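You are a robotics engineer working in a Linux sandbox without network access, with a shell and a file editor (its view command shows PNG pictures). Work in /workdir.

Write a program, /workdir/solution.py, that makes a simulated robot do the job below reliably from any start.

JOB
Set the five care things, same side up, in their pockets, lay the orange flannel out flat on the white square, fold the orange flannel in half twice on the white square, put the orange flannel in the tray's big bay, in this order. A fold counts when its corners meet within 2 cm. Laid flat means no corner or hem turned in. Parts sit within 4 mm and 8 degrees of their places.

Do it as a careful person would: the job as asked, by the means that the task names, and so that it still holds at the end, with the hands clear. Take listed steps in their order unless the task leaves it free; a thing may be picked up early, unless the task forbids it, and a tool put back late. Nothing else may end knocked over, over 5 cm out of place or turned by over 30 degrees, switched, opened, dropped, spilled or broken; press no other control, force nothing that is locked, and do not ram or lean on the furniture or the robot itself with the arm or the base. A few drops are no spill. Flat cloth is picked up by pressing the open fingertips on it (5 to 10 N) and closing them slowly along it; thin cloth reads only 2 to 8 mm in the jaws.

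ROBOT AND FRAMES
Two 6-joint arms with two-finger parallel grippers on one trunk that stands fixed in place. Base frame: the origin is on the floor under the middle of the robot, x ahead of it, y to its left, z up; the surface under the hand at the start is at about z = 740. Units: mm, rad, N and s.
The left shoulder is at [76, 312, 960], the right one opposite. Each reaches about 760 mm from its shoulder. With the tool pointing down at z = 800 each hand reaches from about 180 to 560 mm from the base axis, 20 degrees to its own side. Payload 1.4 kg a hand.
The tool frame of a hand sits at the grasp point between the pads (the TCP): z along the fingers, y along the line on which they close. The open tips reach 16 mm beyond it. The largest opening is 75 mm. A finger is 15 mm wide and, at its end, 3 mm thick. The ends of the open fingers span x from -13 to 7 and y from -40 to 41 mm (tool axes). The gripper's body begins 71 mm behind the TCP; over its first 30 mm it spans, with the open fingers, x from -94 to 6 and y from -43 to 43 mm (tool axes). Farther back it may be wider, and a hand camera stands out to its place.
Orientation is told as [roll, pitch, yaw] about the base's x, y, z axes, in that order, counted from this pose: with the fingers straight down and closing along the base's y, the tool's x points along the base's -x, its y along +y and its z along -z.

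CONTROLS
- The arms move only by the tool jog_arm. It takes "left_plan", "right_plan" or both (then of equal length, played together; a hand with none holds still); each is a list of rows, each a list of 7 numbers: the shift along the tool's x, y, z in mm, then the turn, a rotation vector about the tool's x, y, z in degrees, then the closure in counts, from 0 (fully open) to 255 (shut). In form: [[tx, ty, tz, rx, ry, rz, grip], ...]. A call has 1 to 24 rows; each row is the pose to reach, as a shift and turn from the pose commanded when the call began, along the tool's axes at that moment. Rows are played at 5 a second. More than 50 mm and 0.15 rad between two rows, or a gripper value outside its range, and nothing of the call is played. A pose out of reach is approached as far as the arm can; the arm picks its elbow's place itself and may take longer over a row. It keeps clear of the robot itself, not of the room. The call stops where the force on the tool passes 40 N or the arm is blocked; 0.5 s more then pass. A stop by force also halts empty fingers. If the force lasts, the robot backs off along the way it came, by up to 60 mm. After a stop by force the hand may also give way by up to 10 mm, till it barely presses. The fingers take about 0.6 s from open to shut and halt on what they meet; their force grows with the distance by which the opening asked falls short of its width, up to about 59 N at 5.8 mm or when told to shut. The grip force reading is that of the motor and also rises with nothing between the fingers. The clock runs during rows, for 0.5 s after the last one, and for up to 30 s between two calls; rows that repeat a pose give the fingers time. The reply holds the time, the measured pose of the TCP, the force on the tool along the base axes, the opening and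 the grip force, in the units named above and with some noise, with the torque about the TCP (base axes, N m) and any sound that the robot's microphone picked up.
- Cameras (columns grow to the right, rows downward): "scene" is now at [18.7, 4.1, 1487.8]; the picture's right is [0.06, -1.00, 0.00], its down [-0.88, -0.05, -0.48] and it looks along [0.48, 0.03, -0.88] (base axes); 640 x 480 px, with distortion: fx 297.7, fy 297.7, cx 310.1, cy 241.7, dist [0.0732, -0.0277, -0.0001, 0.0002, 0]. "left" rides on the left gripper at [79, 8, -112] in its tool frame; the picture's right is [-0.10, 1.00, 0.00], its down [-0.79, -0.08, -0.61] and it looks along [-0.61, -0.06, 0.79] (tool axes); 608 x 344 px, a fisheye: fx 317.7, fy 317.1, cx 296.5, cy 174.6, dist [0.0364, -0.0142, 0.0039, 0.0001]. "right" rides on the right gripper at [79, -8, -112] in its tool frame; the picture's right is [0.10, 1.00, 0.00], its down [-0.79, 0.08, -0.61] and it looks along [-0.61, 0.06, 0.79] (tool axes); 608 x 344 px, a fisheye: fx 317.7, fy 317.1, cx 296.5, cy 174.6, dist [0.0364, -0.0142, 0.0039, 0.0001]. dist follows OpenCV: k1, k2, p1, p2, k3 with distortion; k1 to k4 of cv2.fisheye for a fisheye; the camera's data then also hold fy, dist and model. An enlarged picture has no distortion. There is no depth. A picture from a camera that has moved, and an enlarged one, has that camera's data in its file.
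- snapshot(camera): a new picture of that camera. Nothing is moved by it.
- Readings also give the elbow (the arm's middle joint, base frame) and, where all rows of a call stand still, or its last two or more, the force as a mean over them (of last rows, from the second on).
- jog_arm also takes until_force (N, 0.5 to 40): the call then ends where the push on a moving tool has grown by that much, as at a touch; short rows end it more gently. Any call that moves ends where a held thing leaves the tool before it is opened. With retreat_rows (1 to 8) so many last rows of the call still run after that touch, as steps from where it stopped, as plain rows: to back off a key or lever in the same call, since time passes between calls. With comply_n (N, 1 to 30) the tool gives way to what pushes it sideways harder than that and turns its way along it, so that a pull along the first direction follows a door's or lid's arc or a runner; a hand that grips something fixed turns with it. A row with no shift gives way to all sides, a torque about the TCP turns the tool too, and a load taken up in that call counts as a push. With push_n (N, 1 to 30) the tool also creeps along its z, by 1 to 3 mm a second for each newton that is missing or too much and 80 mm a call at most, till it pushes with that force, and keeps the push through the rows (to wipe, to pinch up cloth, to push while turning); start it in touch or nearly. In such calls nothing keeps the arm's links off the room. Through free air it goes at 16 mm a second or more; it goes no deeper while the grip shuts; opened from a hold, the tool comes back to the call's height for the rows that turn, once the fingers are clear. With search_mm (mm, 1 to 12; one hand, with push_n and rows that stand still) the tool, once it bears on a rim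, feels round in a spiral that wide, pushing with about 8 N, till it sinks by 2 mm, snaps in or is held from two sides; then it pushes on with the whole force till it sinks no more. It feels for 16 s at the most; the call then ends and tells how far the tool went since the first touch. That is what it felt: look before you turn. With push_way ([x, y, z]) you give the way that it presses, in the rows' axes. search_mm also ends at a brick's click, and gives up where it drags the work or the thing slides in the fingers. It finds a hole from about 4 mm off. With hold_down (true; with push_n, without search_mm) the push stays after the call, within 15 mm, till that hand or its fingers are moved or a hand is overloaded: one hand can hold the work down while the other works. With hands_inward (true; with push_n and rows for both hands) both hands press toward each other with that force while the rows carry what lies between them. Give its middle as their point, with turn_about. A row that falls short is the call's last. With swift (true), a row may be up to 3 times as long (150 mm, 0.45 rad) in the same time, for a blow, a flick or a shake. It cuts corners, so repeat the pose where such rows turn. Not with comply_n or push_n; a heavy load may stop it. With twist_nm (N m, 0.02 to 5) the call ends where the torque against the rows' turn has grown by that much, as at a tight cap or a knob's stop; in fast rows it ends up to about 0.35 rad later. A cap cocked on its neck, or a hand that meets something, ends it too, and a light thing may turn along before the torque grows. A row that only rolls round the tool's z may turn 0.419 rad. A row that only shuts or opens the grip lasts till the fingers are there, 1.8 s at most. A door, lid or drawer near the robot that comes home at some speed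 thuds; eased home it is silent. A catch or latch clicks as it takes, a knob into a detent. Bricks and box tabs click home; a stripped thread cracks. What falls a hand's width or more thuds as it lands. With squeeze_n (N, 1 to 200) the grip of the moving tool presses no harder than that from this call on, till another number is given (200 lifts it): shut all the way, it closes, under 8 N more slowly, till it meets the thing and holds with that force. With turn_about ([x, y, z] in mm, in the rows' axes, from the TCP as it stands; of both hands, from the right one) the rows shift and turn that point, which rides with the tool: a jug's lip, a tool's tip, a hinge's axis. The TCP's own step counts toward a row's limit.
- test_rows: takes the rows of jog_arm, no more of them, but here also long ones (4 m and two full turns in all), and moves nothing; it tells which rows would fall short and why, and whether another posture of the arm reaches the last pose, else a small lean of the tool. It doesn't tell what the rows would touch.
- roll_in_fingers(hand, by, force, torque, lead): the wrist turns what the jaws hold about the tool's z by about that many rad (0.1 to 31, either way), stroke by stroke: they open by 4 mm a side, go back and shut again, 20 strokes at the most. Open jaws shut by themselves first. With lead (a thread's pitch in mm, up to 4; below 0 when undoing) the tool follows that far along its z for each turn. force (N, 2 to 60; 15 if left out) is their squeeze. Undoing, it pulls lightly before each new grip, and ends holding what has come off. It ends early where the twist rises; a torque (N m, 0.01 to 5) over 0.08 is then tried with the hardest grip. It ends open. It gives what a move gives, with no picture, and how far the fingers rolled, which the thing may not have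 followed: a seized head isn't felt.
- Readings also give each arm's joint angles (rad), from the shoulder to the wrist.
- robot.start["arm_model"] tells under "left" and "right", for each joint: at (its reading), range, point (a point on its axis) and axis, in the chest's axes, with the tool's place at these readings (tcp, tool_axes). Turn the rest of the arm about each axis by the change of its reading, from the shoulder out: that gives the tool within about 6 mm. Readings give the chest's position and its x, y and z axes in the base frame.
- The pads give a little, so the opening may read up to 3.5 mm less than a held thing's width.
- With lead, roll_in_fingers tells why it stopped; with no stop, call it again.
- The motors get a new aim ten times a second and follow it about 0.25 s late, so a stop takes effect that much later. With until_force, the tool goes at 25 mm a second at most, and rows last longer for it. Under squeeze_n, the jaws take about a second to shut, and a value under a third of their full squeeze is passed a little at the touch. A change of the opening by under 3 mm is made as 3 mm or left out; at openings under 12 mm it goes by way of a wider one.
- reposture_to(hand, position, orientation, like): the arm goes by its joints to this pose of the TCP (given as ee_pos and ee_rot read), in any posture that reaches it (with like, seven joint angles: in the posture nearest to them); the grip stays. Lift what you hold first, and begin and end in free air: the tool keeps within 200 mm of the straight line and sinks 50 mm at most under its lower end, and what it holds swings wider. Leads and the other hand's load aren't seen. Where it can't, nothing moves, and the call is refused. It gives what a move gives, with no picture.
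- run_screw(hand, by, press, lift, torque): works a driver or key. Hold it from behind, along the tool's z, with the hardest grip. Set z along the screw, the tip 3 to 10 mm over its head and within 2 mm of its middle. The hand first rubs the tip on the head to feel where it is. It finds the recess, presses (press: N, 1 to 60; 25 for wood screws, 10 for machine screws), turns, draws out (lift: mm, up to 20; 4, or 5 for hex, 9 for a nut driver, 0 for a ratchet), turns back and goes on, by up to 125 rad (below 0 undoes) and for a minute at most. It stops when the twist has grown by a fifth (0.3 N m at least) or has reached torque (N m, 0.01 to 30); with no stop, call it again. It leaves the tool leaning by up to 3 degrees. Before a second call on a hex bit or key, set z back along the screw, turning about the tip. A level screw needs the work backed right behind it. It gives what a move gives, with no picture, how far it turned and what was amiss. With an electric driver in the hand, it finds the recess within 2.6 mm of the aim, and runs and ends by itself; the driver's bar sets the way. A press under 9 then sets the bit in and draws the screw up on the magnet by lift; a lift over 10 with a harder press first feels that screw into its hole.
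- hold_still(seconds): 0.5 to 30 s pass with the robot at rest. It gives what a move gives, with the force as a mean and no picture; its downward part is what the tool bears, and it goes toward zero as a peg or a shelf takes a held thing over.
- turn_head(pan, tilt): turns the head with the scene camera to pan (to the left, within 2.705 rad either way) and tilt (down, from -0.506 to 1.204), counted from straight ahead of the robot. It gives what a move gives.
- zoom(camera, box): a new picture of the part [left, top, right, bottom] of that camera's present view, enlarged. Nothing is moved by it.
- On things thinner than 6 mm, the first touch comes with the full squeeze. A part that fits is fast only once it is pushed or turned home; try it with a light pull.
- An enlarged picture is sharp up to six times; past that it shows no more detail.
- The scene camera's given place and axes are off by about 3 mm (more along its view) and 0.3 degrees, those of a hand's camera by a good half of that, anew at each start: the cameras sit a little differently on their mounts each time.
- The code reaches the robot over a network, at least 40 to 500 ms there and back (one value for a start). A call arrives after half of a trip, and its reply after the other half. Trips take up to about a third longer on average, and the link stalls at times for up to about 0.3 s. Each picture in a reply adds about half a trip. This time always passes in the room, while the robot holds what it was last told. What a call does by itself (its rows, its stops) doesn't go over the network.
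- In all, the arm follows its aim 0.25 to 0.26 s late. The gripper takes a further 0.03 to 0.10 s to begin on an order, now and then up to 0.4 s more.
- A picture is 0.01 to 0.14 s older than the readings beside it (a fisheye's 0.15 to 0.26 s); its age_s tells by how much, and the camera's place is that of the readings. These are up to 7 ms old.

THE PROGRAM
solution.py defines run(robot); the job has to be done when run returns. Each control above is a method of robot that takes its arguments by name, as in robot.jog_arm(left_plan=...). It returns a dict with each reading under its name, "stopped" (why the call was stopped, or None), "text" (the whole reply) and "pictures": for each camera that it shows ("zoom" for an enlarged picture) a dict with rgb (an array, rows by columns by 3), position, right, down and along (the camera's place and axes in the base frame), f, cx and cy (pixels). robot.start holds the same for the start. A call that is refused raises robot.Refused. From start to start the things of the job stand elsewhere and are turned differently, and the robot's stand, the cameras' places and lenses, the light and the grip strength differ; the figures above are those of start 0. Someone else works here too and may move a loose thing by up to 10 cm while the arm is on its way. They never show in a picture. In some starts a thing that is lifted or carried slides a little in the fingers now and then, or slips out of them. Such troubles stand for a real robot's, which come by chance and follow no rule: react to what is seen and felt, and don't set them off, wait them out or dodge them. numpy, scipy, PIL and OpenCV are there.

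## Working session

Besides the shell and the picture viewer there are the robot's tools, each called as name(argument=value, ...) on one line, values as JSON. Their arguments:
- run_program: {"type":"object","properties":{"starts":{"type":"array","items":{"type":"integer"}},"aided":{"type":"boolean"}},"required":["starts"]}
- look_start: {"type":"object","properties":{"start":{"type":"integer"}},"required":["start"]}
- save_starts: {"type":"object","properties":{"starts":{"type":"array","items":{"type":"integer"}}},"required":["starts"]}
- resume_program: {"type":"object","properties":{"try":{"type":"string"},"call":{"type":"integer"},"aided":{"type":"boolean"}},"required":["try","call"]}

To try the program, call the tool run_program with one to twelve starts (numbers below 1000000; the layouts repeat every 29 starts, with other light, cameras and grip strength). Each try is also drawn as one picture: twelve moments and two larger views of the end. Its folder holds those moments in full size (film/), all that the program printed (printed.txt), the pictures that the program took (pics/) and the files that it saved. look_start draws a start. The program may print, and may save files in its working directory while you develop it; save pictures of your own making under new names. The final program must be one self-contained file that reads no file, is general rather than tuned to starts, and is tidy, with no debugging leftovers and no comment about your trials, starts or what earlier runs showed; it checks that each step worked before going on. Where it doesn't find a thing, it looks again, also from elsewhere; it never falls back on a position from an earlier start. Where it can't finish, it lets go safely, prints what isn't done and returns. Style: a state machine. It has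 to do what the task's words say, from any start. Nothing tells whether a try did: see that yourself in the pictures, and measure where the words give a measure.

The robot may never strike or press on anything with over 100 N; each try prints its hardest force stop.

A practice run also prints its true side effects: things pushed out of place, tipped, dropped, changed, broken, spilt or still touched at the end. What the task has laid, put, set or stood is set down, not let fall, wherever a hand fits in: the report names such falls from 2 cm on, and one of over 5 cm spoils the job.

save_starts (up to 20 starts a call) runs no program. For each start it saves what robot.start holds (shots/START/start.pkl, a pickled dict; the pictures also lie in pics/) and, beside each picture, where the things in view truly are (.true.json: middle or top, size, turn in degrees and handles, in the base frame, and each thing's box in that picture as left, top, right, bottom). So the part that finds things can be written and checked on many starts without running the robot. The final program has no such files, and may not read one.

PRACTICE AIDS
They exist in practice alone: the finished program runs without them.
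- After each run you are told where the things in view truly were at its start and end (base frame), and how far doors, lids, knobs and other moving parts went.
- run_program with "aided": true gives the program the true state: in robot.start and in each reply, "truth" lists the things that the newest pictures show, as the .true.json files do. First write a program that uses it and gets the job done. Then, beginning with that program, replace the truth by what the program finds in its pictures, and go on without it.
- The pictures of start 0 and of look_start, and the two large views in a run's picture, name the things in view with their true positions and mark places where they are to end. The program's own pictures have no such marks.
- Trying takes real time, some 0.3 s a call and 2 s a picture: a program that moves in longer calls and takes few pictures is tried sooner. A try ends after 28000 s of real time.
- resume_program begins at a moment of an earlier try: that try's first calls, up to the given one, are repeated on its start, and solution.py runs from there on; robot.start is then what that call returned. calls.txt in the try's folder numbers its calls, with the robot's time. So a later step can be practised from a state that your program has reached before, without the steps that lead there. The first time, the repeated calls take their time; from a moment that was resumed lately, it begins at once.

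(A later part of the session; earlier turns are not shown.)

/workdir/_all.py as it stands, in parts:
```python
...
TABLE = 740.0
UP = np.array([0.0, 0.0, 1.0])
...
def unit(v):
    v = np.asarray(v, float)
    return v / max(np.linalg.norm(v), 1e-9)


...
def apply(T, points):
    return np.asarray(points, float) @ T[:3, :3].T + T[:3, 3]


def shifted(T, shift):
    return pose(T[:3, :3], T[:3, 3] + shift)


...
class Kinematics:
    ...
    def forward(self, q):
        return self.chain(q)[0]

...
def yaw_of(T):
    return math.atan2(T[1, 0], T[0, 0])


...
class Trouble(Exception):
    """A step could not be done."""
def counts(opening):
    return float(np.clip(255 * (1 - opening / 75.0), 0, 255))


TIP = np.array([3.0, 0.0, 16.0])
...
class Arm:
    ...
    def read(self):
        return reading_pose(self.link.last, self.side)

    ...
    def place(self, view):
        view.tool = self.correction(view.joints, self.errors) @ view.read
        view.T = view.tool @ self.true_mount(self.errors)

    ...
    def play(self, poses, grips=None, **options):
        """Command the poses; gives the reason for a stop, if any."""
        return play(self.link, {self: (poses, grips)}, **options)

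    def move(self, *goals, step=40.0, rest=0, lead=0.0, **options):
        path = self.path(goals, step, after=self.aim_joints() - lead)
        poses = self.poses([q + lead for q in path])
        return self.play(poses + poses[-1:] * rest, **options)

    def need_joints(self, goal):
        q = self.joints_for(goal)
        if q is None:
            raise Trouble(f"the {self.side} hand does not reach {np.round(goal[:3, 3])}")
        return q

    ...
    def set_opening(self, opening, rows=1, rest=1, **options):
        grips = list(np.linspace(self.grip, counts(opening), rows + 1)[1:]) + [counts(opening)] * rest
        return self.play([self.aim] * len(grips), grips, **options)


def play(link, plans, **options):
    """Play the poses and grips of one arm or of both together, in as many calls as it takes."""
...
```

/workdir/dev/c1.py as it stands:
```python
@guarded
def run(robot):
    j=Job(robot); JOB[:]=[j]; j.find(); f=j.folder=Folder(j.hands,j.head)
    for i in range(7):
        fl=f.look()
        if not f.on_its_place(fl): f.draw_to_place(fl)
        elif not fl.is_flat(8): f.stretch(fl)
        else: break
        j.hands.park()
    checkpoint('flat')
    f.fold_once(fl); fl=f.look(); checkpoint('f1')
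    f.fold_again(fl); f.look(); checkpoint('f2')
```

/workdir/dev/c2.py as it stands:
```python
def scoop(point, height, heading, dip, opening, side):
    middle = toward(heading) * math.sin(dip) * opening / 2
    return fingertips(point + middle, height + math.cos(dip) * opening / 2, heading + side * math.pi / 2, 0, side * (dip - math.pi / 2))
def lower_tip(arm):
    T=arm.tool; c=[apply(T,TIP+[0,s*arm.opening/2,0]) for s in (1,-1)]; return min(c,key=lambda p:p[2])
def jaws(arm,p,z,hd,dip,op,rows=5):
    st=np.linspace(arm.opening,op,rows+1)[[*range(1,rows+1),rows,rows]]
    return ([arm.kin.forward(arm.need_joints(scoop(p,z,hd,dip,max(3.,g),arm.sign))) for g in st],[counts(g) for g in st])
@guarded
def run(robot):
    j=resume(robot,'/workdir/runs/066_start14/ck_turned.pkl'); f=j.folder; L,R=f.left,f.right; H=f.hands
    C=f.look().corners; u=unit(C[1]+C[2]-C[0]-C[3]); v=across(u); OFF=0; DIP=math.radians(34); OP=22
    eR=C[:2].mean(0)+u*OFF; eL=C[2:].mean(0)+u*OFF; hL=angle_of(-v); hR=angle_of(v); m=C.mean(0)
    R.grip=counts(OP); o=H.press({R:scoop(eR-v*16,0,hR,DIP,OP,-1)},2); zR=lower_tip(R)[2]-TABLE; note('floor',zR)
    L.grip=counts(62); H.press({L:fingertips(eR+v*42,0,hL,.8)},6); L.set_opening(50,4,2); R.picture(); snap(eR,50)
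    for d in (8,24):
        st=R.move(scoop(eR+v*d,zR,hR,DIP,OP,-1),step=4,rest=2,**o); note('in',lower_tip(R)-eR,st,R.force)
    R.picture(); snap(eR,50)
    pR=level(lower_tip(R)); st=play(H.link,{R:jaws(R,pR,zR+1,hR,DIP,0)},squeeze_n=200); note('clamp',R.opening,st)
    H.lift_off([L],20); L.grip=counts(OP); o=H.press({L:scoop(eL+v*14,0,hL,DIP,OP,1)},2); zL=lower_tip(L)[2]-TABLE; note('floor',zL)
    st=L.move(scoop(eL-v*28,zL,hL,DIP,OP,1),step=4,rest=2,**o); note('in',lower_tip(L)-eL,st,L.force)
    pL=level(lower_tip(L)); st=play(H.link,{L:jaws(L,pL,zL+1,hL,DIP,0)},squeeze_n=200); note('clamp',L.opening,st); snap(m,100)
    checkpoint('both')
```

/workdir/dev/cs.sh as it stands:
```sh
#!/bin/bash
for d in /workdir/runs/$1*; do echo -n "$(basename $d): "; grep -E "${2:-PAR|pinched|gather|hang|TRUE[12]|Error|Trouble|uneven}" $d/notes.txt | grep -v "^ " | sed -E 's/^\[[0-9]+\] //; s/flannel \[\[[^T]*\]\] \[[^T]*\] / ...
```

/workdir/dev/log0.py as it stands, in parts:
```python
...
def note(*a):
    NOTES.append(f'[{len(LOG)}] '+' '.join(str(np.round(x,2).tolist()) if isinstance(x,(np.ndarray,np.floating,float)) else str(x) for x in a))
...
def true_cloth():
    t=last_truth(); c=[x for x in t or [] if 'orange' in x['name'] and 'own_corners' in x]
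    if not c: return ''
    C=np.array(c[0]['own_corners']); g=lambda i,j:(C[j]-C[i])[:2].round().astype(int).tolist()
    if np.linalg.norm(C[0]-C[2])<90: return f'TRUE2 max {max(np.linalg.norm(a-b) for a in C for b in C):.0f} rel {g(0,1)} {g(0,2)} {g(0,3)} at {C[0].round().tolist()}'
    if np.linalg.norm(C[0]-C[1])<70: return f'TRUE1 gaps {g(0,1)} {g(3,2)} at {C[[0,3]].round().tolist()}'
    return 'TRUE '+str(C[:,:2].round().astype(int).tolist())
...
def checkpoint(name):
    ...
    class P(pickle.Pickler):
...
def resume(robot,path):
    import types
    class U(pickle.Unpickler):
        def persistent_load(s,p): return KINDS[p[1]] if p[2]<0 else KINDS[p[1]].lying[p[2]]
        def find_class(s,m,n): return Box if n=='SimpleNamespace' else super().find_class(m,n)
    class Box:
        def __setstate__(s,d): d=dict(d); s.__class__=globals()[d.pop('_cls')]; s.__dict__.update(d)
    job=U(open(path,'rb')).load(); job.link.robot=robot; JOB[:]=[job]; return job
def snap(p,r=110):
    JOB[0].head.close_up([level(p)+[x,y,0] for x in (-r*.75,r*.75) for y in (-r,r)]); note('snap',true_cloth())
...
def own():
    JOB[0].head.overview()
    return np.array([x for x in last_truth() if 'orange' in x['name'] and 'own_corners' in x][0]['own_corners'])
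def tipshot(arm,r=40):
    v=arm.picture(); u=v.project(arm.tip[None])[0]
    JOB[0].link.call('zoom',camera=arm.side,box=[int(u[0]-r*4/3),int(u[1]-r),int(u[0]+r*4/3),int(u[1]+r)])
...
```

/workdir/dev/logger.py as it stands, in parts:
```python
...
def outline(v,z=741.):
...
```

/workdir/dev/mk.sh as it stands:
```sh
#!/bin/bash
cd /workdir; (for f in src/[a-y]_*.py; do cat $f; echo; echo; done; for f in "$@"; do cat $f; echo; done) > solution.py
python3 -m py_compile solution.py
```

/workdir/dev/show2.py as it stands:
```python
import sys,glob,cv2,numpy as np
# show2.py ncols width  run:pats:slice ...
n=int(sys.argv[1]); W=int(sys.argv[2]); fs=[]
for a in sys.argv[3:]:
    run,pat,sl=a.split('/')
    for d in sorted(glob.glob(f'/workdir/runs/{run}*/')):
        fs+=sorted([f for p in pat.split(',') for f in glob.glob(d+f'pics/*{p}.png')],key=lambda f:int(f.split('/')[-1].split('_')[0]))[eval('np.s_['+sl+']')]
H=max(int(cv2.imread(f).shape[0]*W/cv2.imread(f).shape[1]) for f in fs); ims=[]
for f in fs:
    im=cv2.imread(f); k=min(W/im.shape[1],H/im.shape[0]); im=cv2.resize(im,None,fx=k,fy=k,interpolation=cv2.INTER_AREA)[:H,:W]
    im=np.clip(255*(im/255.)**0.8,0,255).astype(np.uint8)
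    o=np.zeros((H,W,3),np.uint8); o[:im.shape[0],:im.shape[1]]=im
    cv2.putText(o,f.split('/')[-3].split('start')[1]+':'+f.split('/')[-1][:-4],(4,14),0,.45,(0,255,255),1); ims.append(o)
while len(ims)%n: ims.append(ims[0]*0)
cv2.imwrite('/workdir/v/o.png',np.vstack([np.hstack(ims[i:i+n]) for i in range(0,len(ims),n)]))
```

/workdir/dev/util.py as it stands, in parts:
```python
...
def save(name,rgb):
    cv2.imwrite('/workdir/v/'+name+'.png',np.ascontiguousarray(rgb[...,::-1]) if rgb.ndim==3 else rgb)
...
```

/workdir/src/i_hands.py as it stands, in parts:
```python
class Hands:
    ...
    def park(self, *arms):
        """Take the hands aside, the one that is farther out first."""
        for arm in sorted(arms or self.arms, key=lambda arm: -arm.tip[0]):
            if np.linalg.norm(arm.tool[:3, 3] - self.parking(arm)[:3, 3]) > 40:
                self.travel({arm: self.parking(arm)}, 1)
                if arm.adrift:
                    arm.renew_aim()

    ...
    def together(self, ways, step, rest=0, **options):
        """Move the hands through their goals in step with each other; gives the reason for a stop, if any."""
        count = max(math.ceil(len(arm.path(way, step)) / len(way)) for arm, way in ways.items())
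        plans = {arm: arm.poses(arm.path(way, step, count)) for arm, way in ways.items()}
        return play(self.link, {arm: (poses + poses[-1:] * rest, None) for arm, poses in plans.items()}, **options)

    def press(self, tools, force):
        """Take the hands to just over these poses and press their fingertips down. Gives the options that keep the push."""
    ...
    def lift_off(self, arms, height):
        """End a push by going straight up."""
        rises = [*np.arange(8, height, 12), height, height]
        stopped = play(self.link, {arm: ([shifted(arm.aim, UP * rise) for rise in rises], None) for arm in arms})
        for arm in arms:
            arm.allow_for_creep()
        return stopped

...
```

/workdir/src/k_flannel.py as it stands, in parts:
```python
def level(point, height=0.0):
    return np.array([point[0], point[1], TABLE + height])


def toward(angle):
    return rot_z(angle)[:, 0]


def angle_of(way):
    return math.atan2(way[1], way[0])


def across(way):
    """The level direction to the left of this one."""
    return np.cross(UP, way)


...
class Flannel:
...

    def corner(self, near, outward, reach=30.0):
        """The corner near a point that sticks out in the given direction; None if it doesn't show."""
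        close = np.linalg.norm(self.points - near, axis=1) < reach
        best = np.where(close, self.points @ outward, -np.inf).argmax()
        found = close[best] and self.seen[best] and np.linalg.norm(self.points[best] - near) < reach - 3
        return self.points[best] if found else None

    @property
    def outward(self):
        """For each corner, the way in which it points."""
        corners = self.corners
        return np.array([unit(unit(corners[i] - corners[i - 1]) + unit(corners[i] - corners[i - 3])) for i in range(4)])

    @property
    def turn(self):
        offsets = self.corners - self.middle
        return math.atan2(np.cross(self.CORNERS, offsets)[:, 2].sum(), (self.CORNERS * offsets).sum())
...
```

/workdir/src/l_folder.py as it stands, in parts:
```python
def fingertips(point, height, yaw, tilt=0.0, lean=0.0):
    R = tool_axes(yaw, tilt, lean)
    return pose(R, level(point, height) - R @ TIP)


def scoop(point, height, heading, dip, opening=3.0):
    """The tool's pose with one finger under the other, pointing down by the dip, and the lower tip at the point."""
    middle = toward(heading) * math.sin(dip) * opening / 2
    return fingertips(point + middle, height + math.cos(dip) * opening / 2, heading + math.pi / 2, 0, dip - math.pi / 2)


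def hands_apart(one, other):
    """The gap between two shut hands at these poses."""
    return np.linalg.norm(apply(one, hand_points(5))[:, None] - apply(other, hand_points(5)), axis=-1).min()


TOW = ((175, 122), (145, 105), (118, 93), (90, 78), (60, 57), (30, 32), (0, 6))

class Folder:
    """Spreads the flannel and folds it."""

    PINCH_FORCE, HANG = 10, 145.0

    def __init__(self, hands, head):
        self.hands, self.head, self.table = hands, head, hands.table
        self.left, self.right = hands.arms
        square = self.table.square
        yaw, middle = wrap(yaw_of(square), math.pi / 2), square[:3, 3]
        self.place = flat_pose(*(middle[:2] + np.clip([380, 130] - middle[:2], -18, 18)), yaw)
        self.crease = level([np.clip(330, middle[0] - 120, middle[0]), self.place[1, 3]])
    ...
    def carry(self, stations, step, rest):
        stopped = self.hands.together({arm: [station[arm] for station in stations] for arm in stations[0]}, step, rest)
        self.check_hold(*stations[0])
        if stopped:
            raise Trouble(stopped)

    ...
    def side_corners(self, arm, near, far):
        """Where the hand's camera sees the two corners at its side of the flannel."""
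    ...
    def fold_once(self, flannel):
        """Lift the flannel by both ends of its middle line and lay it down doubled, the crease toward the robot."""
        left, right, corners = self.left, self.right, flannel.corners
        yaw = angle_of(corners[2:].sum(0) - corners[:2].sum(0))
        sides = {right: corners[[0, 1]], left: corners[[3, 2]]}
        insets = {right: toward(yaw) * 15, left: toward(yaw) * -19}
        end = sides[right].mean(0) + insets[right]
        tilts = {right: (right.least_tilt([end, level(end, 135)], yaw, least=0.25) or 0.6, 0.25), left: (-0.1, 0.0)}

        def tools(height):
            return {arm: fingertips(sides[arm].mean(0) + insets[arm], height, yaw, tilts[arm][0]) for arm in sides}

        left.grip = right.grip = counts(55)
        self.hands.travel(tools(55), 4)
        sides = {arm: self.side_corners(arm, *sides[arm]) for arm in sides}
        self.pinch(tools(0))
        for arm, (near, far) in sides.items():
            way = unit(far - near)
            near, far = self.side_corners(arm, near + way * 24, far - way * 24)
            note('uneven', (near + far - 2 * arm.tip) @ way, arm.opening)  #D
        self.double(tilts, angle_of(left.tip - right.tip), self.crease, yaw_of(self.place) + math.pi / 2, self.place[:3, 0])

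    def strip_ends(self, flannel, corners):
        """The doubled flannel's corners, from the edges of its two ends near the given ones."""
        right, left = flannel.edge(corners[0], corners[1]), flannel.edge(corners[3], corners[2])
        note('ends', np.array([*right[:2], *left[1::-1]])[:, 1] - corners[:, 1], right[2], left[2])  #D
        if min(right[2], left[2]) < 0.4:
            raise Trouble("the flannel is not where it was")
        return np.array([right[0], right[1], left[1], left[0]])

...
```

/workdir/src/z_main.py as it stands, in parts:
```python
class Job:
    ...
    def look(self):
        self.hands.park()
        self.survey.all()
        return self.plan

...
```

View /workdir/v/o.png

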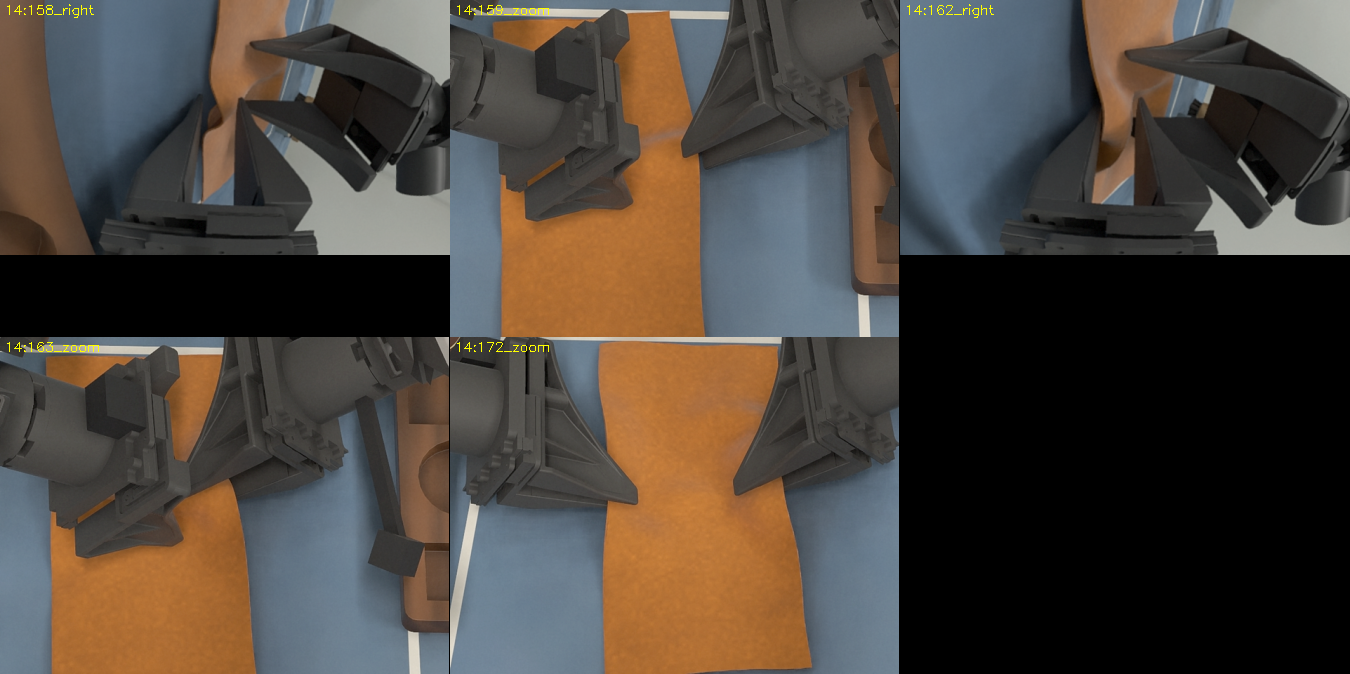

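```bash
cd /workdir && cp dev/c2.py dev/c3.py && python3 - <<'E'
s=open('dev/c2.py').read()
i=s.index("@guarded")
s=s[:i]+'''@guarded
def run(robot):
    j=resume(robot,'/workdir/runs/071_start14/ck_both.pkl'); f=j.folder; L,R=f.left,f.right; H=f.hands
    DIP=math.radians(34); P={a:level(lower_tip(a)) for a in (R,L)}; Z={R:1.6,L:-2.8}
    v=unit(P[L]-P[R]); u=-across(v); hd={R:angle_of(v),L:angle_of(-v)}; m=(P[L]+P[R])/2; span=np.linalg.norm(P[L]-P[R]); note(L.opening,R.opening,span)
    def st(p,h,dip=DIP,more=0): return {a:scoop(p+v*a.sign*(span+more)/2,Z[a]+h,hd[a],dip,3,a.sign) for a in (R,L)}
    def go(S,step,rest): r=H.together({a:[s[a] for s in S] for a in (R,L)},step,rest); note('go',L.opening,R.opening,r)
    L.grip=R.grip=255
    go([st(m,6)],3,4); go([st(m,50,.3,6),st(m,150,.3,6)],12,2); note('hang',(own()-L.tip)[:,2].round()); snap(level(m,80),100)
    end=m-u*60
    go([st(end+u*175,150,.3,6)],14,4)
    go([st(end+u*r,h*1.07,DIP-(DIP-.3)*min(1,h/57),6) for r,h in TOW],10,2); snap(end+u*60,100)
    p={a:level(lower_tip(a)) for a in P}
    play(H.link,{a:jaws(a,p[a],Z[a]+6,hd[a],DIP,14) for a in P})
    H.together({a:[shifted(a.tool,v*a.sign*32+UP*6),shifted(a.tool,v*a.sign*45+UP*40)] for a in P},6,1); H.park(); f.look()
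'''
open('dev/c2.py','w').write(s)
E
dev/mk.sh dev/log0.py src/z_main.py dev/c2.py
```

```text
(no output)
```

resume_program(try="071_start14", call=138, aided=true)

```text
start 14: the program ran to its end; ended at 339 s after 16 calls; force stops 0; side effects: flannel is still touched; picture: runs/072_start14/film.png
truly, at the start (base frame, mm): wooden care tray middle [465.0, -184.0, 751.0], turned 180.0 degrees; small wax tin middle [496.0, 286.0, 753.0], turned 173.0 degrees; crepe eraser middle [540.0, -567.0, 754.0], turned -115.0 degrees; small wax tin middle [405.0, -391.0, 753.0], turned 5.0 degrees; cream jar middle [384.0, 425.0, 764.0], turned -116.0 degrees; welt brush middle [524.0, 384.0, 758.0], turned 103.0 degrees; orange flannel middle [491.0, 85.0, 749.0], its own corners [[398.0, -1.0, 741.0], [533.0, -70.0, 743.0], [588.0, 172.0, 741.0], [446.0, 236.0, 741.0]], 57% lying open; white square top [347.0, 80.0, 740.0], turned -90.0 degrees; tray's big bay top [531.0, -184.0, 745.0], turned 180.0 degrees
truly, at the end (base frame, mm): wooden care tray middle [465.0, -184.0, 751.0], turned 180.0 degrees; small wax tin middle [496.0, 286.0, 753.0], turned 173.0 degrees; crepe eraser middle [540.0, -567.0, 754.0], turned -115.0 degrees; small wax tin middle [405.0, -391.0, 753.0], turned 5.0 degrees; cream jar middle [384.0, 425.0, 764.0], turned -116.0 degrees; welt brush middle [524.0, 384.0, 758.0], turned 103.0 degrees; orange flannel middle [227.0, -571.0, 826.0], its own corners [[213.0, -595.0, 741.0], [206.0, -619.0, 848.0], [249.0, -636.0, 883.0], [226.0, -602.0, 741.0]], 20% lying open; white square top [347.0, 80.0, 740.0], turned -90.0 degrees; tray's big bay top [531.0, -184.0, 745.0], turned 180.0 degrees
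```

```bash
cd /workdir && dev/cs.sh 072 "."; python3 dev/show2.py 3 450 072_start14/zoom/-3:
```

```text
072_start14: 4.4 10.2 72.72|go 2.0 10.2|go 2.0 10.5|hang [-95,-96,-77,-92]|snap TRUE2 max 84 rel [-2,-3] [79,11] [54,16]|go 2.0 10.5|go 2.0 10.5|snap TRUE2 max 37 rel [-3,-2] [32,1] [34,1]|fl 98 TRUE [[213,-595],[207,-619],[226,-621],[226,-602]]|
```

View /workdir/v/o.png

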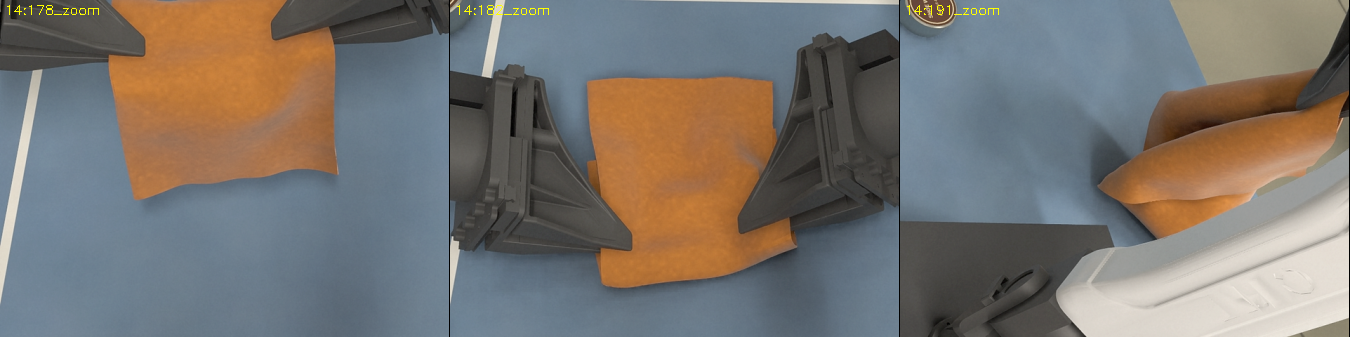

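```bash
cd /workdir && python3 - <<'E'
s=open('dev/c2.py').read()
i=s.index("    L.grip=R.grip=255")
open('dev/c4.py','w').write(s)
s=s[:i]+'''    L.grip=R.grip=255; note(H.link.last['right_grasp_force'],H.link.last['left_grasp_force'])
    tipshot(R,50); go([st(m,40,.3,6)],12,3); tipshot(R,50); tipshot(L,50); note(H.link.last['right_grasp_force'],H.link.last['left_grasp_force'])
    R.set_opening(20,3,2); R.set_opening(0,3,3); note(R.opening); tipshot(R,50)
'''
open('dev/c2.py','w').write(s)
E
dev/mk.sh dev/log0.py src/z_main.py dev/c2.py
```

```text
(no output)
```

resume_program(try="071_start14", call=138, aided=true)

```text
start 14: the program ran to its end; ended at 317 s after 11 calls; force stops 0; side effects: flannel is still touched; picture: runs/073_start14/film.png
truly, at the start (base frame, mm): wooden care tray middle [465.0, -184.0, 751.0], turned 180.0 degrees; small wax tin middle [496.0, 286.0, 753.0], turned 173.0 degrees; crepe eraser middle [540.0, -567.0, 754.0], turned -115.0 degrees; small wax tin middle [405.0, -391.0, 753.0], turned 5.0 degrees; cream jar middle [384.0, 425.0, 764.0], turned -116.0 degrees; welt brush middle [524.0, 384.0, 758.0], turned 103.0 degrees; orange flannel middle [491.0, 85.0, 749.0], its own corners [[398.0, -1.0, 741.0], [533.0, -70.0, 743.0], [588.0, 172.0, 741.0], [446.0, 236.0, 741.0]], 57% lying open; white square top [347.0, 80.0, 740.0], turned -90.0 degrees; tray's big bay top [531.0, -184.0, 745.0], turned 180.0 degrees
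truly, at the end (base frame, mm): wooden care tray middle [465.0, -184.0, 751.0], turned 180.0 degrees; small wax tin middle [496.0, 286.0, 753.0], turned 173.0 degrees; crepe eraser middle [540.0, -567.0, 754.0], turned -115.0 degrees; small wax tin middle [405.0, -391.0, 753.0], turned 5.0 degrees; cream jar middle [384.0, 425.0, 764.0], turned -116.0 degrees; welt brush middle [524.0, 384.0, 758.0], turned 103.0 degrees; orange flannel middle [382.0, 96.0, 757.0], its own corners [[288.0, 19.0, 741.0], [282.0, 19.0, 743.0], [482.0, 46.0, 743.0], [485.0, 44.0, 741.0]], 43% lying open; white square top [347.0, 80.0, 740.0], turned -90.0 degrees
```

```bash
cd /workdir && dev/cs.sh 073 "."; python3 dev/show2.py 4 380 073_start14/zoom/-4:
```

```text
073_start14: 4.4 10.2 72.72|42.3 0.1|go 2.0 10.5|43.0 50.6|2.4|
```

View /workdir/v/o.png

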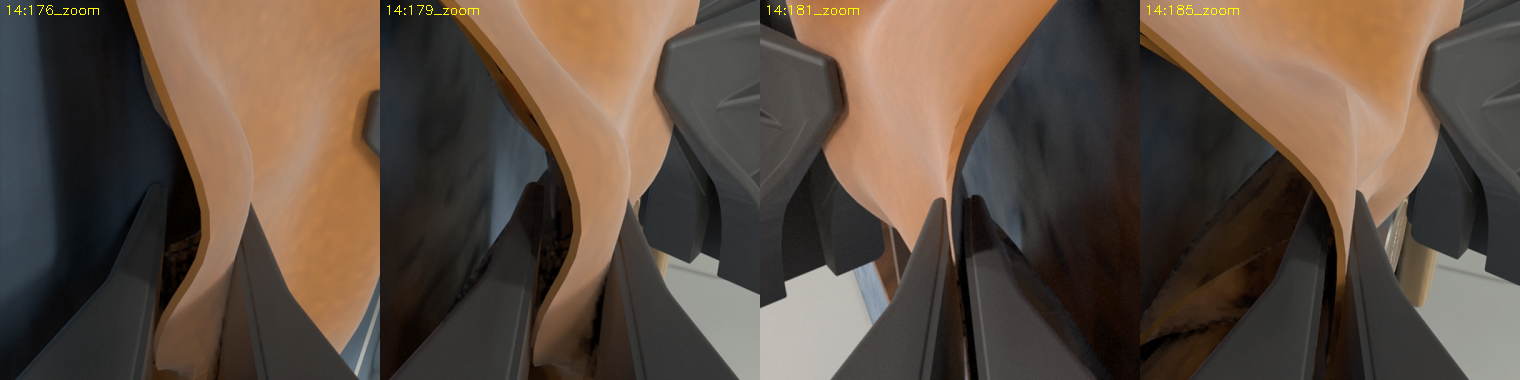

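```bash
cd /workdir && cp src/l_folder.py dev/pinch2_folder.py && python3 - <<'E'
s=open('src/l_folder.py').read()
a=s.index('def scoop('); b=s.index('def hands_apart')
s=s[:a]+s[b:]
a=s.index('class Folder:')
s=s[:a]+'''class Scoop:
    """A hand that holds the flannel's edge flat, with one finger under it and one on it.

    heading: the way the fingers point; side: 1 with the hand's camera to the right of that, else -1."""

    DIP, GAPE = 0.6, 22.0

    def __init__(self, arm, heading, side):
        self.arm, self.heading, self.side, self.floor = arm, heading, side, 0.0

    def pose(self, point, height, dip=DIP, opening=3.0, turn=0.0):
        """The tool's pose with the fingers pointing down by the dip and the lower tip over the point."""
        heading = self.heading + turn
        return fingertips(point + toward(heading) * math.sin(dip) * opening / 2, self.floor + height + math.cos(dip) * opening / 2,
                          heading + self.side * math.pi / 2, 0, self.side * (dip - math.pi / 2))

    @property
    def tip(self):
        """The lower fingertip."""
        tips = apply(self.arm.tool, TIP + np.outer([-0.5, 0.5], [0, self.arm.opening, 0]))
        return tips[tips[:, 2].argmin()]

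    def jaws(self, opening, height, dip=DIP):
        """Poses and grips that open or shut the jaws while the lower finger stays where it is."""
        arm, gaps = self.arm, np.linspace(self.arm.opening, opening, 6)[[1, 2, 3, 4, 5, 5, 5]]
        poses = [arm.kin.forward(arm.need_joints(self.pose(level(self.tip), height, dip, max(3.0, gap)))) for gap in gaps]
        return poses, [counts(gap) for gap in gaps]

    def take(self, hands, edge, depth, layers):
        """Slide the lower finger along the table under the edge, and clamp that."""
        arm, way = self.arm, toward(self.heading)
        arm.grip = counts(self.GAPE)
        push = hands.press({arm: self.pose(edge - way * 16, 0, opening=self.GAPE)}, 2)
        self.floor = self.tip[2] - TABLE
        stopped = arm.move(self.pose(edge + way * depth, 0, opening=self.GAPE), step=4, rest=2, **push)
        note('slid', stopped, self.floor, (self.tip - edge) @ way, (self.tip - edge) @ across(way), arm.force)  #D
        if stopped:
            raise Trouble(stopped)
        for _ in range(4):
            stopped = arm.play(*self.jaws(0, 1), squeeze_n=200)
            note('clamped', arm.opening, stopped)  #D
            if not stopped and arm.opening < layers + 2.2:
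                break
            if not stopped:
                arm.play(*self.jaws(self.GAPE, 1))
        if arm.opening < layers - 0.5:
            raise Trouble("the flannel's edge is not between the fingers")


'''+s[a:]
a=s.index('    def strip_ends')
s=s[:a]+'''    def spin(self, middle, yaw, turn, place):
        """Turn the folded flannel under the open fingertips and draw its middle to the place."""
        arm = self.left
        arm.grip = counts(75)
        push = self.hands.press({arm: fingertips(middle, 0, yaw)}, 4)
        height = arm.tip[2] - TABLE
        way = [fingertips(middle + (place - middle) * s, height, yaw + turn * s) for s in np.linspace(0.25, 1, 4)]
        self.hands.together({arm: way}, 10, 3, **push)
        self.hands.lift_off([arm], 50)
        self.hands.park()

    def turn_strip(self, flannel):
        """Lay the doubled flannel lengthwise, with its hems toward the right hand."""
        corners = flannel.corners
        yaw = angle_of(corners[2:].sum(0) - corners[:2].sum(0)) - math.pi / 2
        self.spin(flannel.middle, yaw, (yaw_of(self.place) - math.pi / 2 - yaw) * 1.07, self.place[:3, 3])

    def fold_again(self, flannel):
        """Clamp the doubled flannel at both ends of its middle line, lift it and lay it down doubled again."""
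        left, right, corners = self.left, self.right, flannel.corners
        along = unit(corners[1:3].sum(0) - corners[[0, 3]].sum(0))
        way = across(along)
        hem = flannel.reach_from(corners[:2].mean(0) + along * self.NOSE, -way)
        crease = flannel.reach_from(corners[2:].mean(0) + along * self.NOSE, way)
        scoops = [Scoop(right, angle_of(way), -1), Scoop(left, angle_of(-way), 1)]
        left.grip = counts(62)
        self.hands.press({left: fingertips(hem + way * 42, 0, angle_of(-way), 0.8)}, 6)
        left.set_opening(50, 4, 2)
        scoops[0].take(self.hands, hem, 24, 2)
        self.hands.lift_off([left], 20)
        scoops[1].take(self.hands, crease, 28, 2)
        tips = [level(scoop.tip) for scoop in scoops]
        middle, span = (tips[0] + tips[1]) / 2, unit(tips[1] - tips[0]) * (np.linalg.norm(tips[1] - tips[0]) + 5)
        end = middle - along * 55

        def station(point, height):
            dip = Scoop.DIP - 0.3 * min(1.0, height / 60)
            return {scoop.arm: scoop.pose(point + span * scoop.arm.sign / 2, height, dip) for scoop in scoops}

        self.carry([station(middle, 50), station(middle, self.HANG)], 12, 1)
        self.carry([station(end + along * TOW[0][0], self.HANG)], 14, 4)
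        self.carry([station(end + along * run, height) for run, height in TOW], 10, 2)
        note('held', true_cloth() if own() is not None else 0)  #D
        play(self.hands.link, {scoop.arm: scoop.jaws(Scoop.GAPE, TOW[-1][1]) for scoop in scoops})
        self.hands.together({arm: [shifted(arm.tool, way * arm.sign * out + UP * up) for out, up in ((32, 6), (45, 40))]
                             for arm in (right, left)}, 6, 1)
        self.hands.park()
'''
s=s.replace("PINCH_FORCE, HANG = 10, 145.0","PINCH_FORCE, HANG, NOSE = 10, 145.0, 16.0")
open('src/l_folder.py','w').write(s)
s=open('src/k_flannel.py').read()
s=s.replace('''    @property
    def outward(self):''','''    def reach_from(self, point, way):
        """Where a line from the point along the way meets the outline."""
        offsets = self.outline - point
        near = np.abs(offsets @ across(way)) < 8
        if not near.any():
            raise Trouble("the flannel is not where it was")
        return point + way * (offsets[near] @ way).max()

    @property
    def outward(self):''')
open('src/k_flannel.py','w').write(s)
s=open('dev/c1.py').read()
s=s.replace("f.fold_again(fl); f.look()","f.turn_strip(fl); fl=f.look(); checkpoint('turned'); f.fold_again(fl); f.look()")
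open('dev/c1.py','w').write(s)
s=open('src/l_folder.py').read()
s=s.replace('''            near, far = self.side_corners(arm, near + way * 24, far - way * 24)
            note('uneven', (near + far - 2 * arm.tip) @ way, arm.opening)  #D''','''            try:
                near, far = self.side_corners(arm, near + way * 22, far - way * 22)
            except Trouble:
                continue
            note('uneven', (near + far - 2 * arm.tip) @ way, arm.opening)  #D''')
open('src/l_folder.py','w').write(s)
E
dev/mk.sh dev/log0.py src/z_main.py dev/c1.py; sed -i 's/PAR|pinched|gather|hang|TRUE\[12\]|Error|Trouble|uneven/PAR|clamped|TRUE[12]|Error|Trouble|uneven/' dev/cs.sh
```

```text
(no output)
```

run_program(starts=[4,6,13,14,15,16], aided=true)

```text
start 4: the program ran to its end; ended at 269 s after 120 calls; force stops 0; side effects: none; picture: runs/074_start4/film.png
truly, at the start (base frame, mm): wooden care tray middle [354.0, -139.0, 751.0], turned 3.0 degrees; small wax tin middle [333.0, 392.0, 753.0], turned 168.0 degrees; crepe eraser middle [528.0, -440.0, 754.0], turned -10.0 degrees; small wax tin middle [594.0, -219.0, 753.0], turned 47.0 degrees; cream jar middle [470.0, 468.0, 764.0], turned 61.0 degrees; welt brush middle [637.0, 397.0, 758.0], turned 140.0 degrees; orange flannel middle [491.0, 135.0, 749.0], its own corners [[398.0, 49.0, 741.0], [533.0, -20.0, 743.0], [588.0, 222.0, 741.0], [446.0, 286.0, 741.0]], 57% lying open; white square top [347.0, 130.0, 740.0], turned -90.0 degrees; tray's big bay top [288.0, -142.0, 745.0], turned 3.0 degrees
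truly, at the end (base frame, mm): wooden care tray middle [354.0, -139.0, 751.0], turned 3.0 degrees; small wax tin middle [333.0, 392.0, 753.0], turned 168.0 degrees; crepe eraser middle [528.0, -440.0, 754.0], turned -10.0 degrees; small wax tin middle [594.0, -219.0, 753.0], turned 47.0 degrees; cream jar middle [470.0, 468.0, 764.0], turned 61.0 degrees; welt brush middle [637.0, 397.0, 758.0], turned 140.0 degrees; orange flannel middle [378.0, 116.0, 745.0], its own corners [[443.0, 49.0, 741.0], [434.0, 49.0, 741.0], [426.0, 58.0, 745.0], [430.0, 66.0, 745.0]], 28% lying open; white square top [347.0, 130.0, 740.0], turned -90.0 degrees; tray's big bay top [288.0, -142.0, 745.0], turned 3.0 degrees

start 6: the program ran to its end; ended at 243 s after 104 calls; force stops 0; side effects: flannel is still touched; picture: runs/074_start6/film.png
truly, at the start (base frame, mm): wooden care tray middle [347.0, -151.0, 751.0], turned 83.0 degrees; small wax tin middle [298.0, 447.0, 753.0], turned -70.0 degrees; crepe eraser middle [304.0, -412.0, 754.0], turned 3.0 degrees; small wax tin middle [663.0, -275.0, 753.0], turned 16.0 degrees; cream jar middle [620.0, 274.0, 764.0], turned -89.0 degrees; welt brush middle [548.0, 495.0, 758.0], turned -154.0 degrees; orange flannel middle [491.0, 185.0, 749.0], its own corners [[398.0, 99.0, 741.0], [533.0, 30.0, 743.0], [588.0, 272.0, 741.0], [446.0, 336.0, 741.0]], 57% lying open; white square top [347.0, 180.0, 740.0], turned -90.0 degrees; tray's big bay top [339.0, -217.0, 745.0], turned 83.0 degrees
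truly, at the end (base frame, mm): wooden care tray middle [347.0, -151.0, 751.0], turned 83.0 degrees; small wax tin middle [298.0, 447.0, 753.0], turned -70.0 degrees; small wax tin middle [663.0, -275.0, 753.0], turned 16.0 degrees; cream jar middle [620.0, 274.0, 764.0], turned -89.0 degrees; welt brush middle [548.0, 495.0, 758.0], turned -154.0 degrees; orange flannel middle [389.0, 162.0, 838.0], its own corners [[336.0, 112.0, 756.0], [331.0, 105.0, 767.0], [437.0, 98.0, 820.0], [406.0, 122.0, 786.0]], 21% lying open; white square top [347.0, 180.0, 740.0], turned -90.0 degrees; tray's big bay top [339.0, -217.0, 745.0], turned 83.0 degrees
EXC

start 13: the program ran to its end; ended at 252 s after 103 calls; force stops 0; side effects: flannel is still touched; picture: runs/074_start13/film.png
truly, at the start (base frame, mm): wooden care tray middle [493.0, -165.0, 751.0], turned -156.0 degrees; small wax tin middle [672.0, 387.0, 753.0], turned 102.0 degrees; crepe eraser middle [744.0, -374.0, 754.0], turned 64.0 degrees; small wax tin middle [438.0, -421.0, 753.0], turned -173.0 degrees; cream jar middle [372.0, 411.0, 764.0], turned 15.0 degrees; welt brush middle [428.0, 522.0, 758.0], turned -73.0 degrees; orange flannel middle [541.0, 185.0, 749.0], its own corners [[448.0, 99.0, 741.0], [583.0, 30.0, 743.0], [638.0, 272.0, 741.0], [496.0, 336.0, 741.0]], 57% lying open; white square top [397.0, 180.0, 740.0], turned -90.0 degrees; tray's big bay top [554.0, -138.0, 745.0], turned -156.0 degrees
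truly, at the end (base frame, mm): wooden care tray middle [493.0, -165.0, 751.0], turned -156.0 degrees; small wax tin middle [672.0, 387.0, 753.0], turned 102.0 degrees; crepe eraser middle [744.0, -374.0, 754.0], turned 64.0 degrees; cream jar middle [372.0, 411.0, 764.0], turned 15.0 degrees; welt brush middle [428.0, 522.0, 758.0], turned -73.0 degrees; orange flannel middle [395.0, 170.0, 838.0], its own corners [[367.0, 113.0, 755.0], [365.0, 118.0, 758.0], [456.0, 114.0, 809.0], [413.0, 146.0, 771.0]], 23% lying open; white square top [397.0, 180.0, 740.0], turned -90.0 degrees
EXC

start 14: the program ran to its end; ended at 331 s after 140 calls; force stops 0; side effects: none; picture: runs/074_start14/film.png
truly, at the start (base frame, mm): wooden care tray middle [465.0, -184.0, 751.0], turned 180.0 degrees; small wax tin middle [496.0, 286.0, 753.0], turned 173.0 degrees; crepe eraser middle [540.0, -567.0, 754.0], turned -115.0 degrees; small wax tin middle [405.0, -391.0, 753.0], turned 5.0 degrees; cream jar middle [384.0, 425.0, 764.0], turned -116.0 degrees; welt brush middle [524.0, 384.0, 758.0], turned 103.0 degrees; orange flannel middle [491.0, 85.0, 749.0], its own corners [[398.0, -1.0, 741.0], [533.0, -70.0, 743.0], [588.0, 172.0, 741.0], [446.0, 236.0, 741.0]], 57% lying open; white square top [347.0, 80.0, 740.0], turned -90.0 degrees; tray's big bay top [531.0, -184.0, 745.0], turned 180.0 degrees
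truly, at the end (base frame, mm): wooden care tray middle [465.0, -184.0, 751.0], turned 180.0 degrees; small wax tin middle [496.0, 286.0, 753.0], turned 173.0 degrees; crepe eraser middle [540.0, -567.0, 754.0], turned -115.0 degrees; small wax tin middle [405.0, -391.0, 753.0], turned 5.0 degrees; cream jar middle [384.0, 425.0, 764.0], turned -116.0 degrees; welt brush middle [524.0, 384.0, 758.0], turned 103.0 degrees; orange flannel middle [366.0, 33.0, 747.0], its own corners [[440.0, 22.0, 742.0], [438.0, 24.0, 741.0], [456.0, 23.0, 741.0], [451.0, 19.0, 742.0]], 31% lying open; white square top [347.0, 80.0, 740.0], turned -90.0 degrees; tray's big bay top [531.0, -184.0, 745.0], turned 180.0 degrees

start 15: the program ran to its end; ended at 295 s after 115 calls; force stops 0; side effects: none; picture: runs/074_start15/film.png
truly, at the start (base frame, mm): wooden care tray middle [622.0, -261.0, 751.0], turned 1.0 degrees; small wax tin middle [664.0, 293.0, 753.0], turned 147.0 degrees; crepe eraser middle [370.0, -285.0, 754.0], turned 175.0 degrees; small wax tin middle [589.0, -452.0, 753.0], turned -141.0 degrees; cream jar middle [394.0, 445.0, 764.0], turned 52.0 degrees; welt brush middle [529.0, 436.0, 758.0], turned -124.0 degrees; orange flannel middle [541.0, 135.0, 749.0], its own corners [[448.0, 49.0, 741.0], [583.0, -20.0, 743.0], [638.0, 222.0, 741.0], [496.0, 286.0, 741.0]], 57% lying open; white square top [397.0, 130.0, 740.0], turned -90.0 degrees; tray's big bay top [556.0, -262.0, 745.0], turned 1.0 degrees
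truly, at the end (base frame, mm): wooden care tray middle [622.0, -261.0, 751.0], turned 1.0 degrees; small wax tin middle [664.0, 293.0, 753.0], turned 147.0 degrees; crepe eraser middle [370.0, -285.0, 754.0], turned 175.0 degrees; small wax tin middle [589.0, -452.0, 753.0], turned -141.0 degrees; cream jar middle [394.0, 445.0, 764.0], turned 52.0 degrees; welt brush middle [529.0, 436.0, 758.0], turned -124.0 degrees; orange flannel middle [371.0, 112.0, 746.0], its own corners [[448.0, 73.0, 742.0], [441.0, 72.0, 741.0], [434.0, 58.0, 744.0], [438.0, 87.0, 744.0]], 28% lying open; white square top [397.0, 130.0, 740.0], turned -90.0 degrees; tray's big bay top [556.0, -262.0, 745.0], turned 1.0 degrees

start 16: the program ran to its end; ended at 246 s after 110 calls; force stops 0; side effects: flannel is still touched; picture: runs/074_start16/film.png
truly, at the start (base frame, mm): wooden care tray middle [472.0, -304.0, 751.0], turned 179.0 degrees; small wax tin middle [686.0, 302.0, 753.0], turned 58.0 degrees; crepe eraser middle [498.0, -505.0, 754.0], turned -74.0 degrees; small wax tin middle [791.0, -205.0, 753.0], turned 15.0 degrees; cream jar middle [474.0, 386.0, 764.0], turned -41.0 degrees; welt brush middle [599.0, 476.0, 758.0], turned 63.0 degrees; orange flannel middle [550.0, 122.0, 749.0], its own corners [[471.0, 23.0, 741.0], [616.0, -24.0, 743.0], [632.0, 222.0, 741.0], [481.0, 264.0, 741.0]], 56% lying open; white square top [447.0, 130.0, 740.0], turned -90.0 degrees; tray's big bay top [538.0, -304.0, 745.0], turned 179.0 degrees
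truly, at the end (base frame, mm): wooden care tray middle [472.0, -304.0, 751.0], turned 179.0 degrees; small wax tin middle [686.0, 302.0, 753.0], turned 58.0 degrees; crepe eraser middle [498.0, -505.0, 754.0], turned -74.0 degrees; small wax tin middle [791.0, -205.0, 753.0], turned 15.0 degrees; cream jar middle [474.0, 386.0, 764.0], turned -41.0 degrees; welt brush middle [599.0, 476.0, 758.0], turned 63.0 degrees; orange flannel middle [442.0, 126.0, 842.0], its own corners [[419.0, 68.0, 760.0], [420.0, 56.0, 773.0], [505.0, 75.0, 821.0], [503.0, 78.0, 822.0]], 21% lying open; white square top [447.0, 130.0, 740.0], turned -90.0 degrees
EXC
```

```bash
cd /workdir && dev/cs.sh 074 | sed 's/TRUE1 gaps//g; s/TRUE2//g'; python3 dev/show2.py 6 260 $(for s in 4 6 13 14 15 16; do echo 074_start$s/zoom/-2:; done)
```

```text
074_start13: uneven 1.93 2.5|uneven -3.64 2.7|fl 176  [-4,-2] [1,-3]|fl 179  [-2,4] [-4,-1]|clamped 2.5|clamped 1.9|<run_path>.Trouble: the left hand does not reach [518. 227. 891.]|
074_start14: uneven 0.01 2.0|uneven -19.91 2.4|fl 176  [0,3] [-11,2]|fl 178  [3,1] [0,9]|clamped 2.7|clamped 2.0|held  max 13 rel [1,3] [11,-5] [6,-5]|fl 131  max 18 rel [-2,2] [16,1] [11,-3]|
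074_start15: uneven -1.89 2.0|uneven 2.61 2.4|fl 173  [3,0] [8,-2]|fl 179  [1,-2] [-2,-7]|clamped 2.0|clamped 2.4|held  max 29 rel [-7,-1] [-15,-11] [-8,17]|fl 126  max 29 rel [-7,-1] [-14,-15] [-10,14]|
074_start16: uneven 23.21 2.5|uneven -4.65 2.3|fl 171  [16,5] [0,2]|fl 177  [10,-9] [2,0]|clamped 2.9|clamped 2.0|<run_path>.Trouble: the right hand does not reach [569. 111. 897.]|
074_start4: uneven 1.34 2.0|uneven -8.47 2.0|fl 176  [-3,-4] [-1,-4]|fl 178  [-5,3] [-4,0]|clamped 4.1 STOP|clamped 2.7|clamped 2.0|held  max 23 rel [-9,1] [-18,10] [-12,19]|fl 129  max 22 rel [-9,0] [-17,9] [-13,17]|
074_start6: uneven 2.64 2.0|uneven -3.82 2.0|fl 176  [-1,-6] [-1,-5]|fl 179  [-7,2] [-5,-1]|clamped 2.7|clamped 2.0|<run_path>.Trouble: the left hand does not reach [508. 207. 893.]|
```

View /workdir/v/o.png

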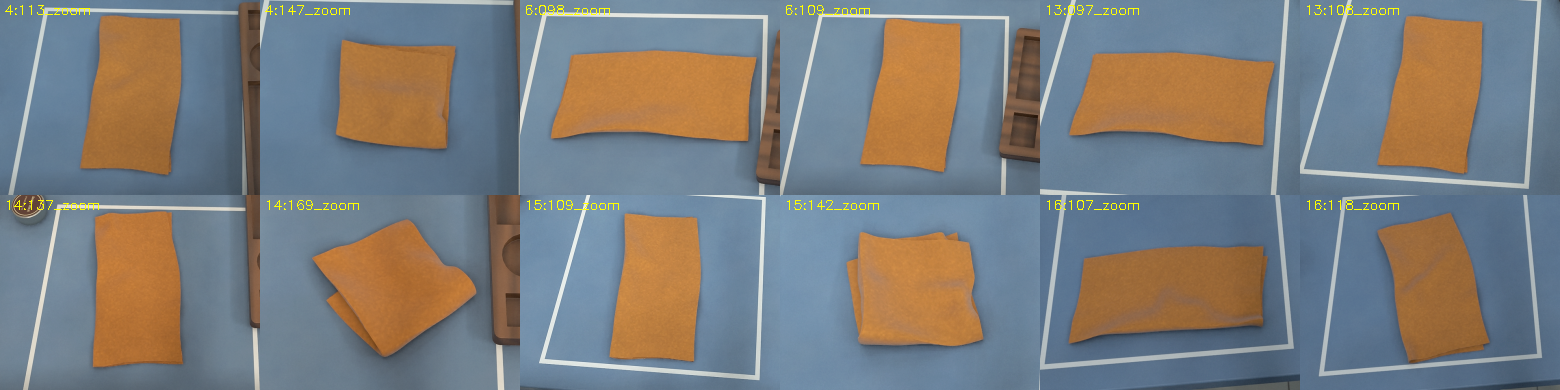

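```bash
cd /workdir && ls runs/074_start6/film | tail -4; python3 - <<'E'
from PIL import Image
import glob
ims=[]
for s in (6,13,16):
    f=sorted(glob.glob(f'runs/074_start{s}/film/*'))
    print([ (x.split('/')[-1],Image.open(x).size) for x in f[-3:]]) if s==6 else 0
im=Image.open('runs/074_start6/film.png'); print(im.size)
W,H=im.size
o=Image.new('RGB',(W//2*1+W//2,H//3))
o=im.crop((0,int(H*0.6),W,H)); o.save('v/o.png')
E
grep -h "slid" runs/074*/notes.txt | cut -c1-90
```

```text
08_155s.png
09_178s.png
10_207s.png
11_243s.png
[('09_178s.png', (640, 400)), ('10_207s.png', (640, 400)), ('11_243s.png', (640, 400))]
(1280, 1000)
[95] slid None 4.8 23.35 -0.53 [-1.72, -5.92, 4.52]
[101] slid None 0.29 25.82 -2.23 [1.33, 2.92, 0.19]
[120] slid None 2.81 25.28 -0.53 [-1.07, -2.31, 2.18]
[126] slid None -2.75 27.61 -1.46 [-0.6, 8.23, 7.76]
[95] slid None 6.6 21.4 0.26 [-0.61, -4.27, 3.74]
[101] slid None -7.62 28.23 -2.42 [0.28, 2.06, 0.89]
[102] slid None 5.41 23.72 0.7 [-2.3, -3.26, 2.44]
[108] slid None -2.57 27.51 0.11 [0.39, 5.92, 3.87]
[99] slid None 3.72 23.19 0.23 [0.03, -3.97, 3.8]
[106] slid None -1.89 30.12 -0.79 [1.67, 3.6, 1.07]
[96] slid None 5.81 24.7 2.17 [-2.47, -3.19, 3.39]
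[102] slid None 1.63 25.55 -3.6 [1.62, 1.18, -0.37]
```

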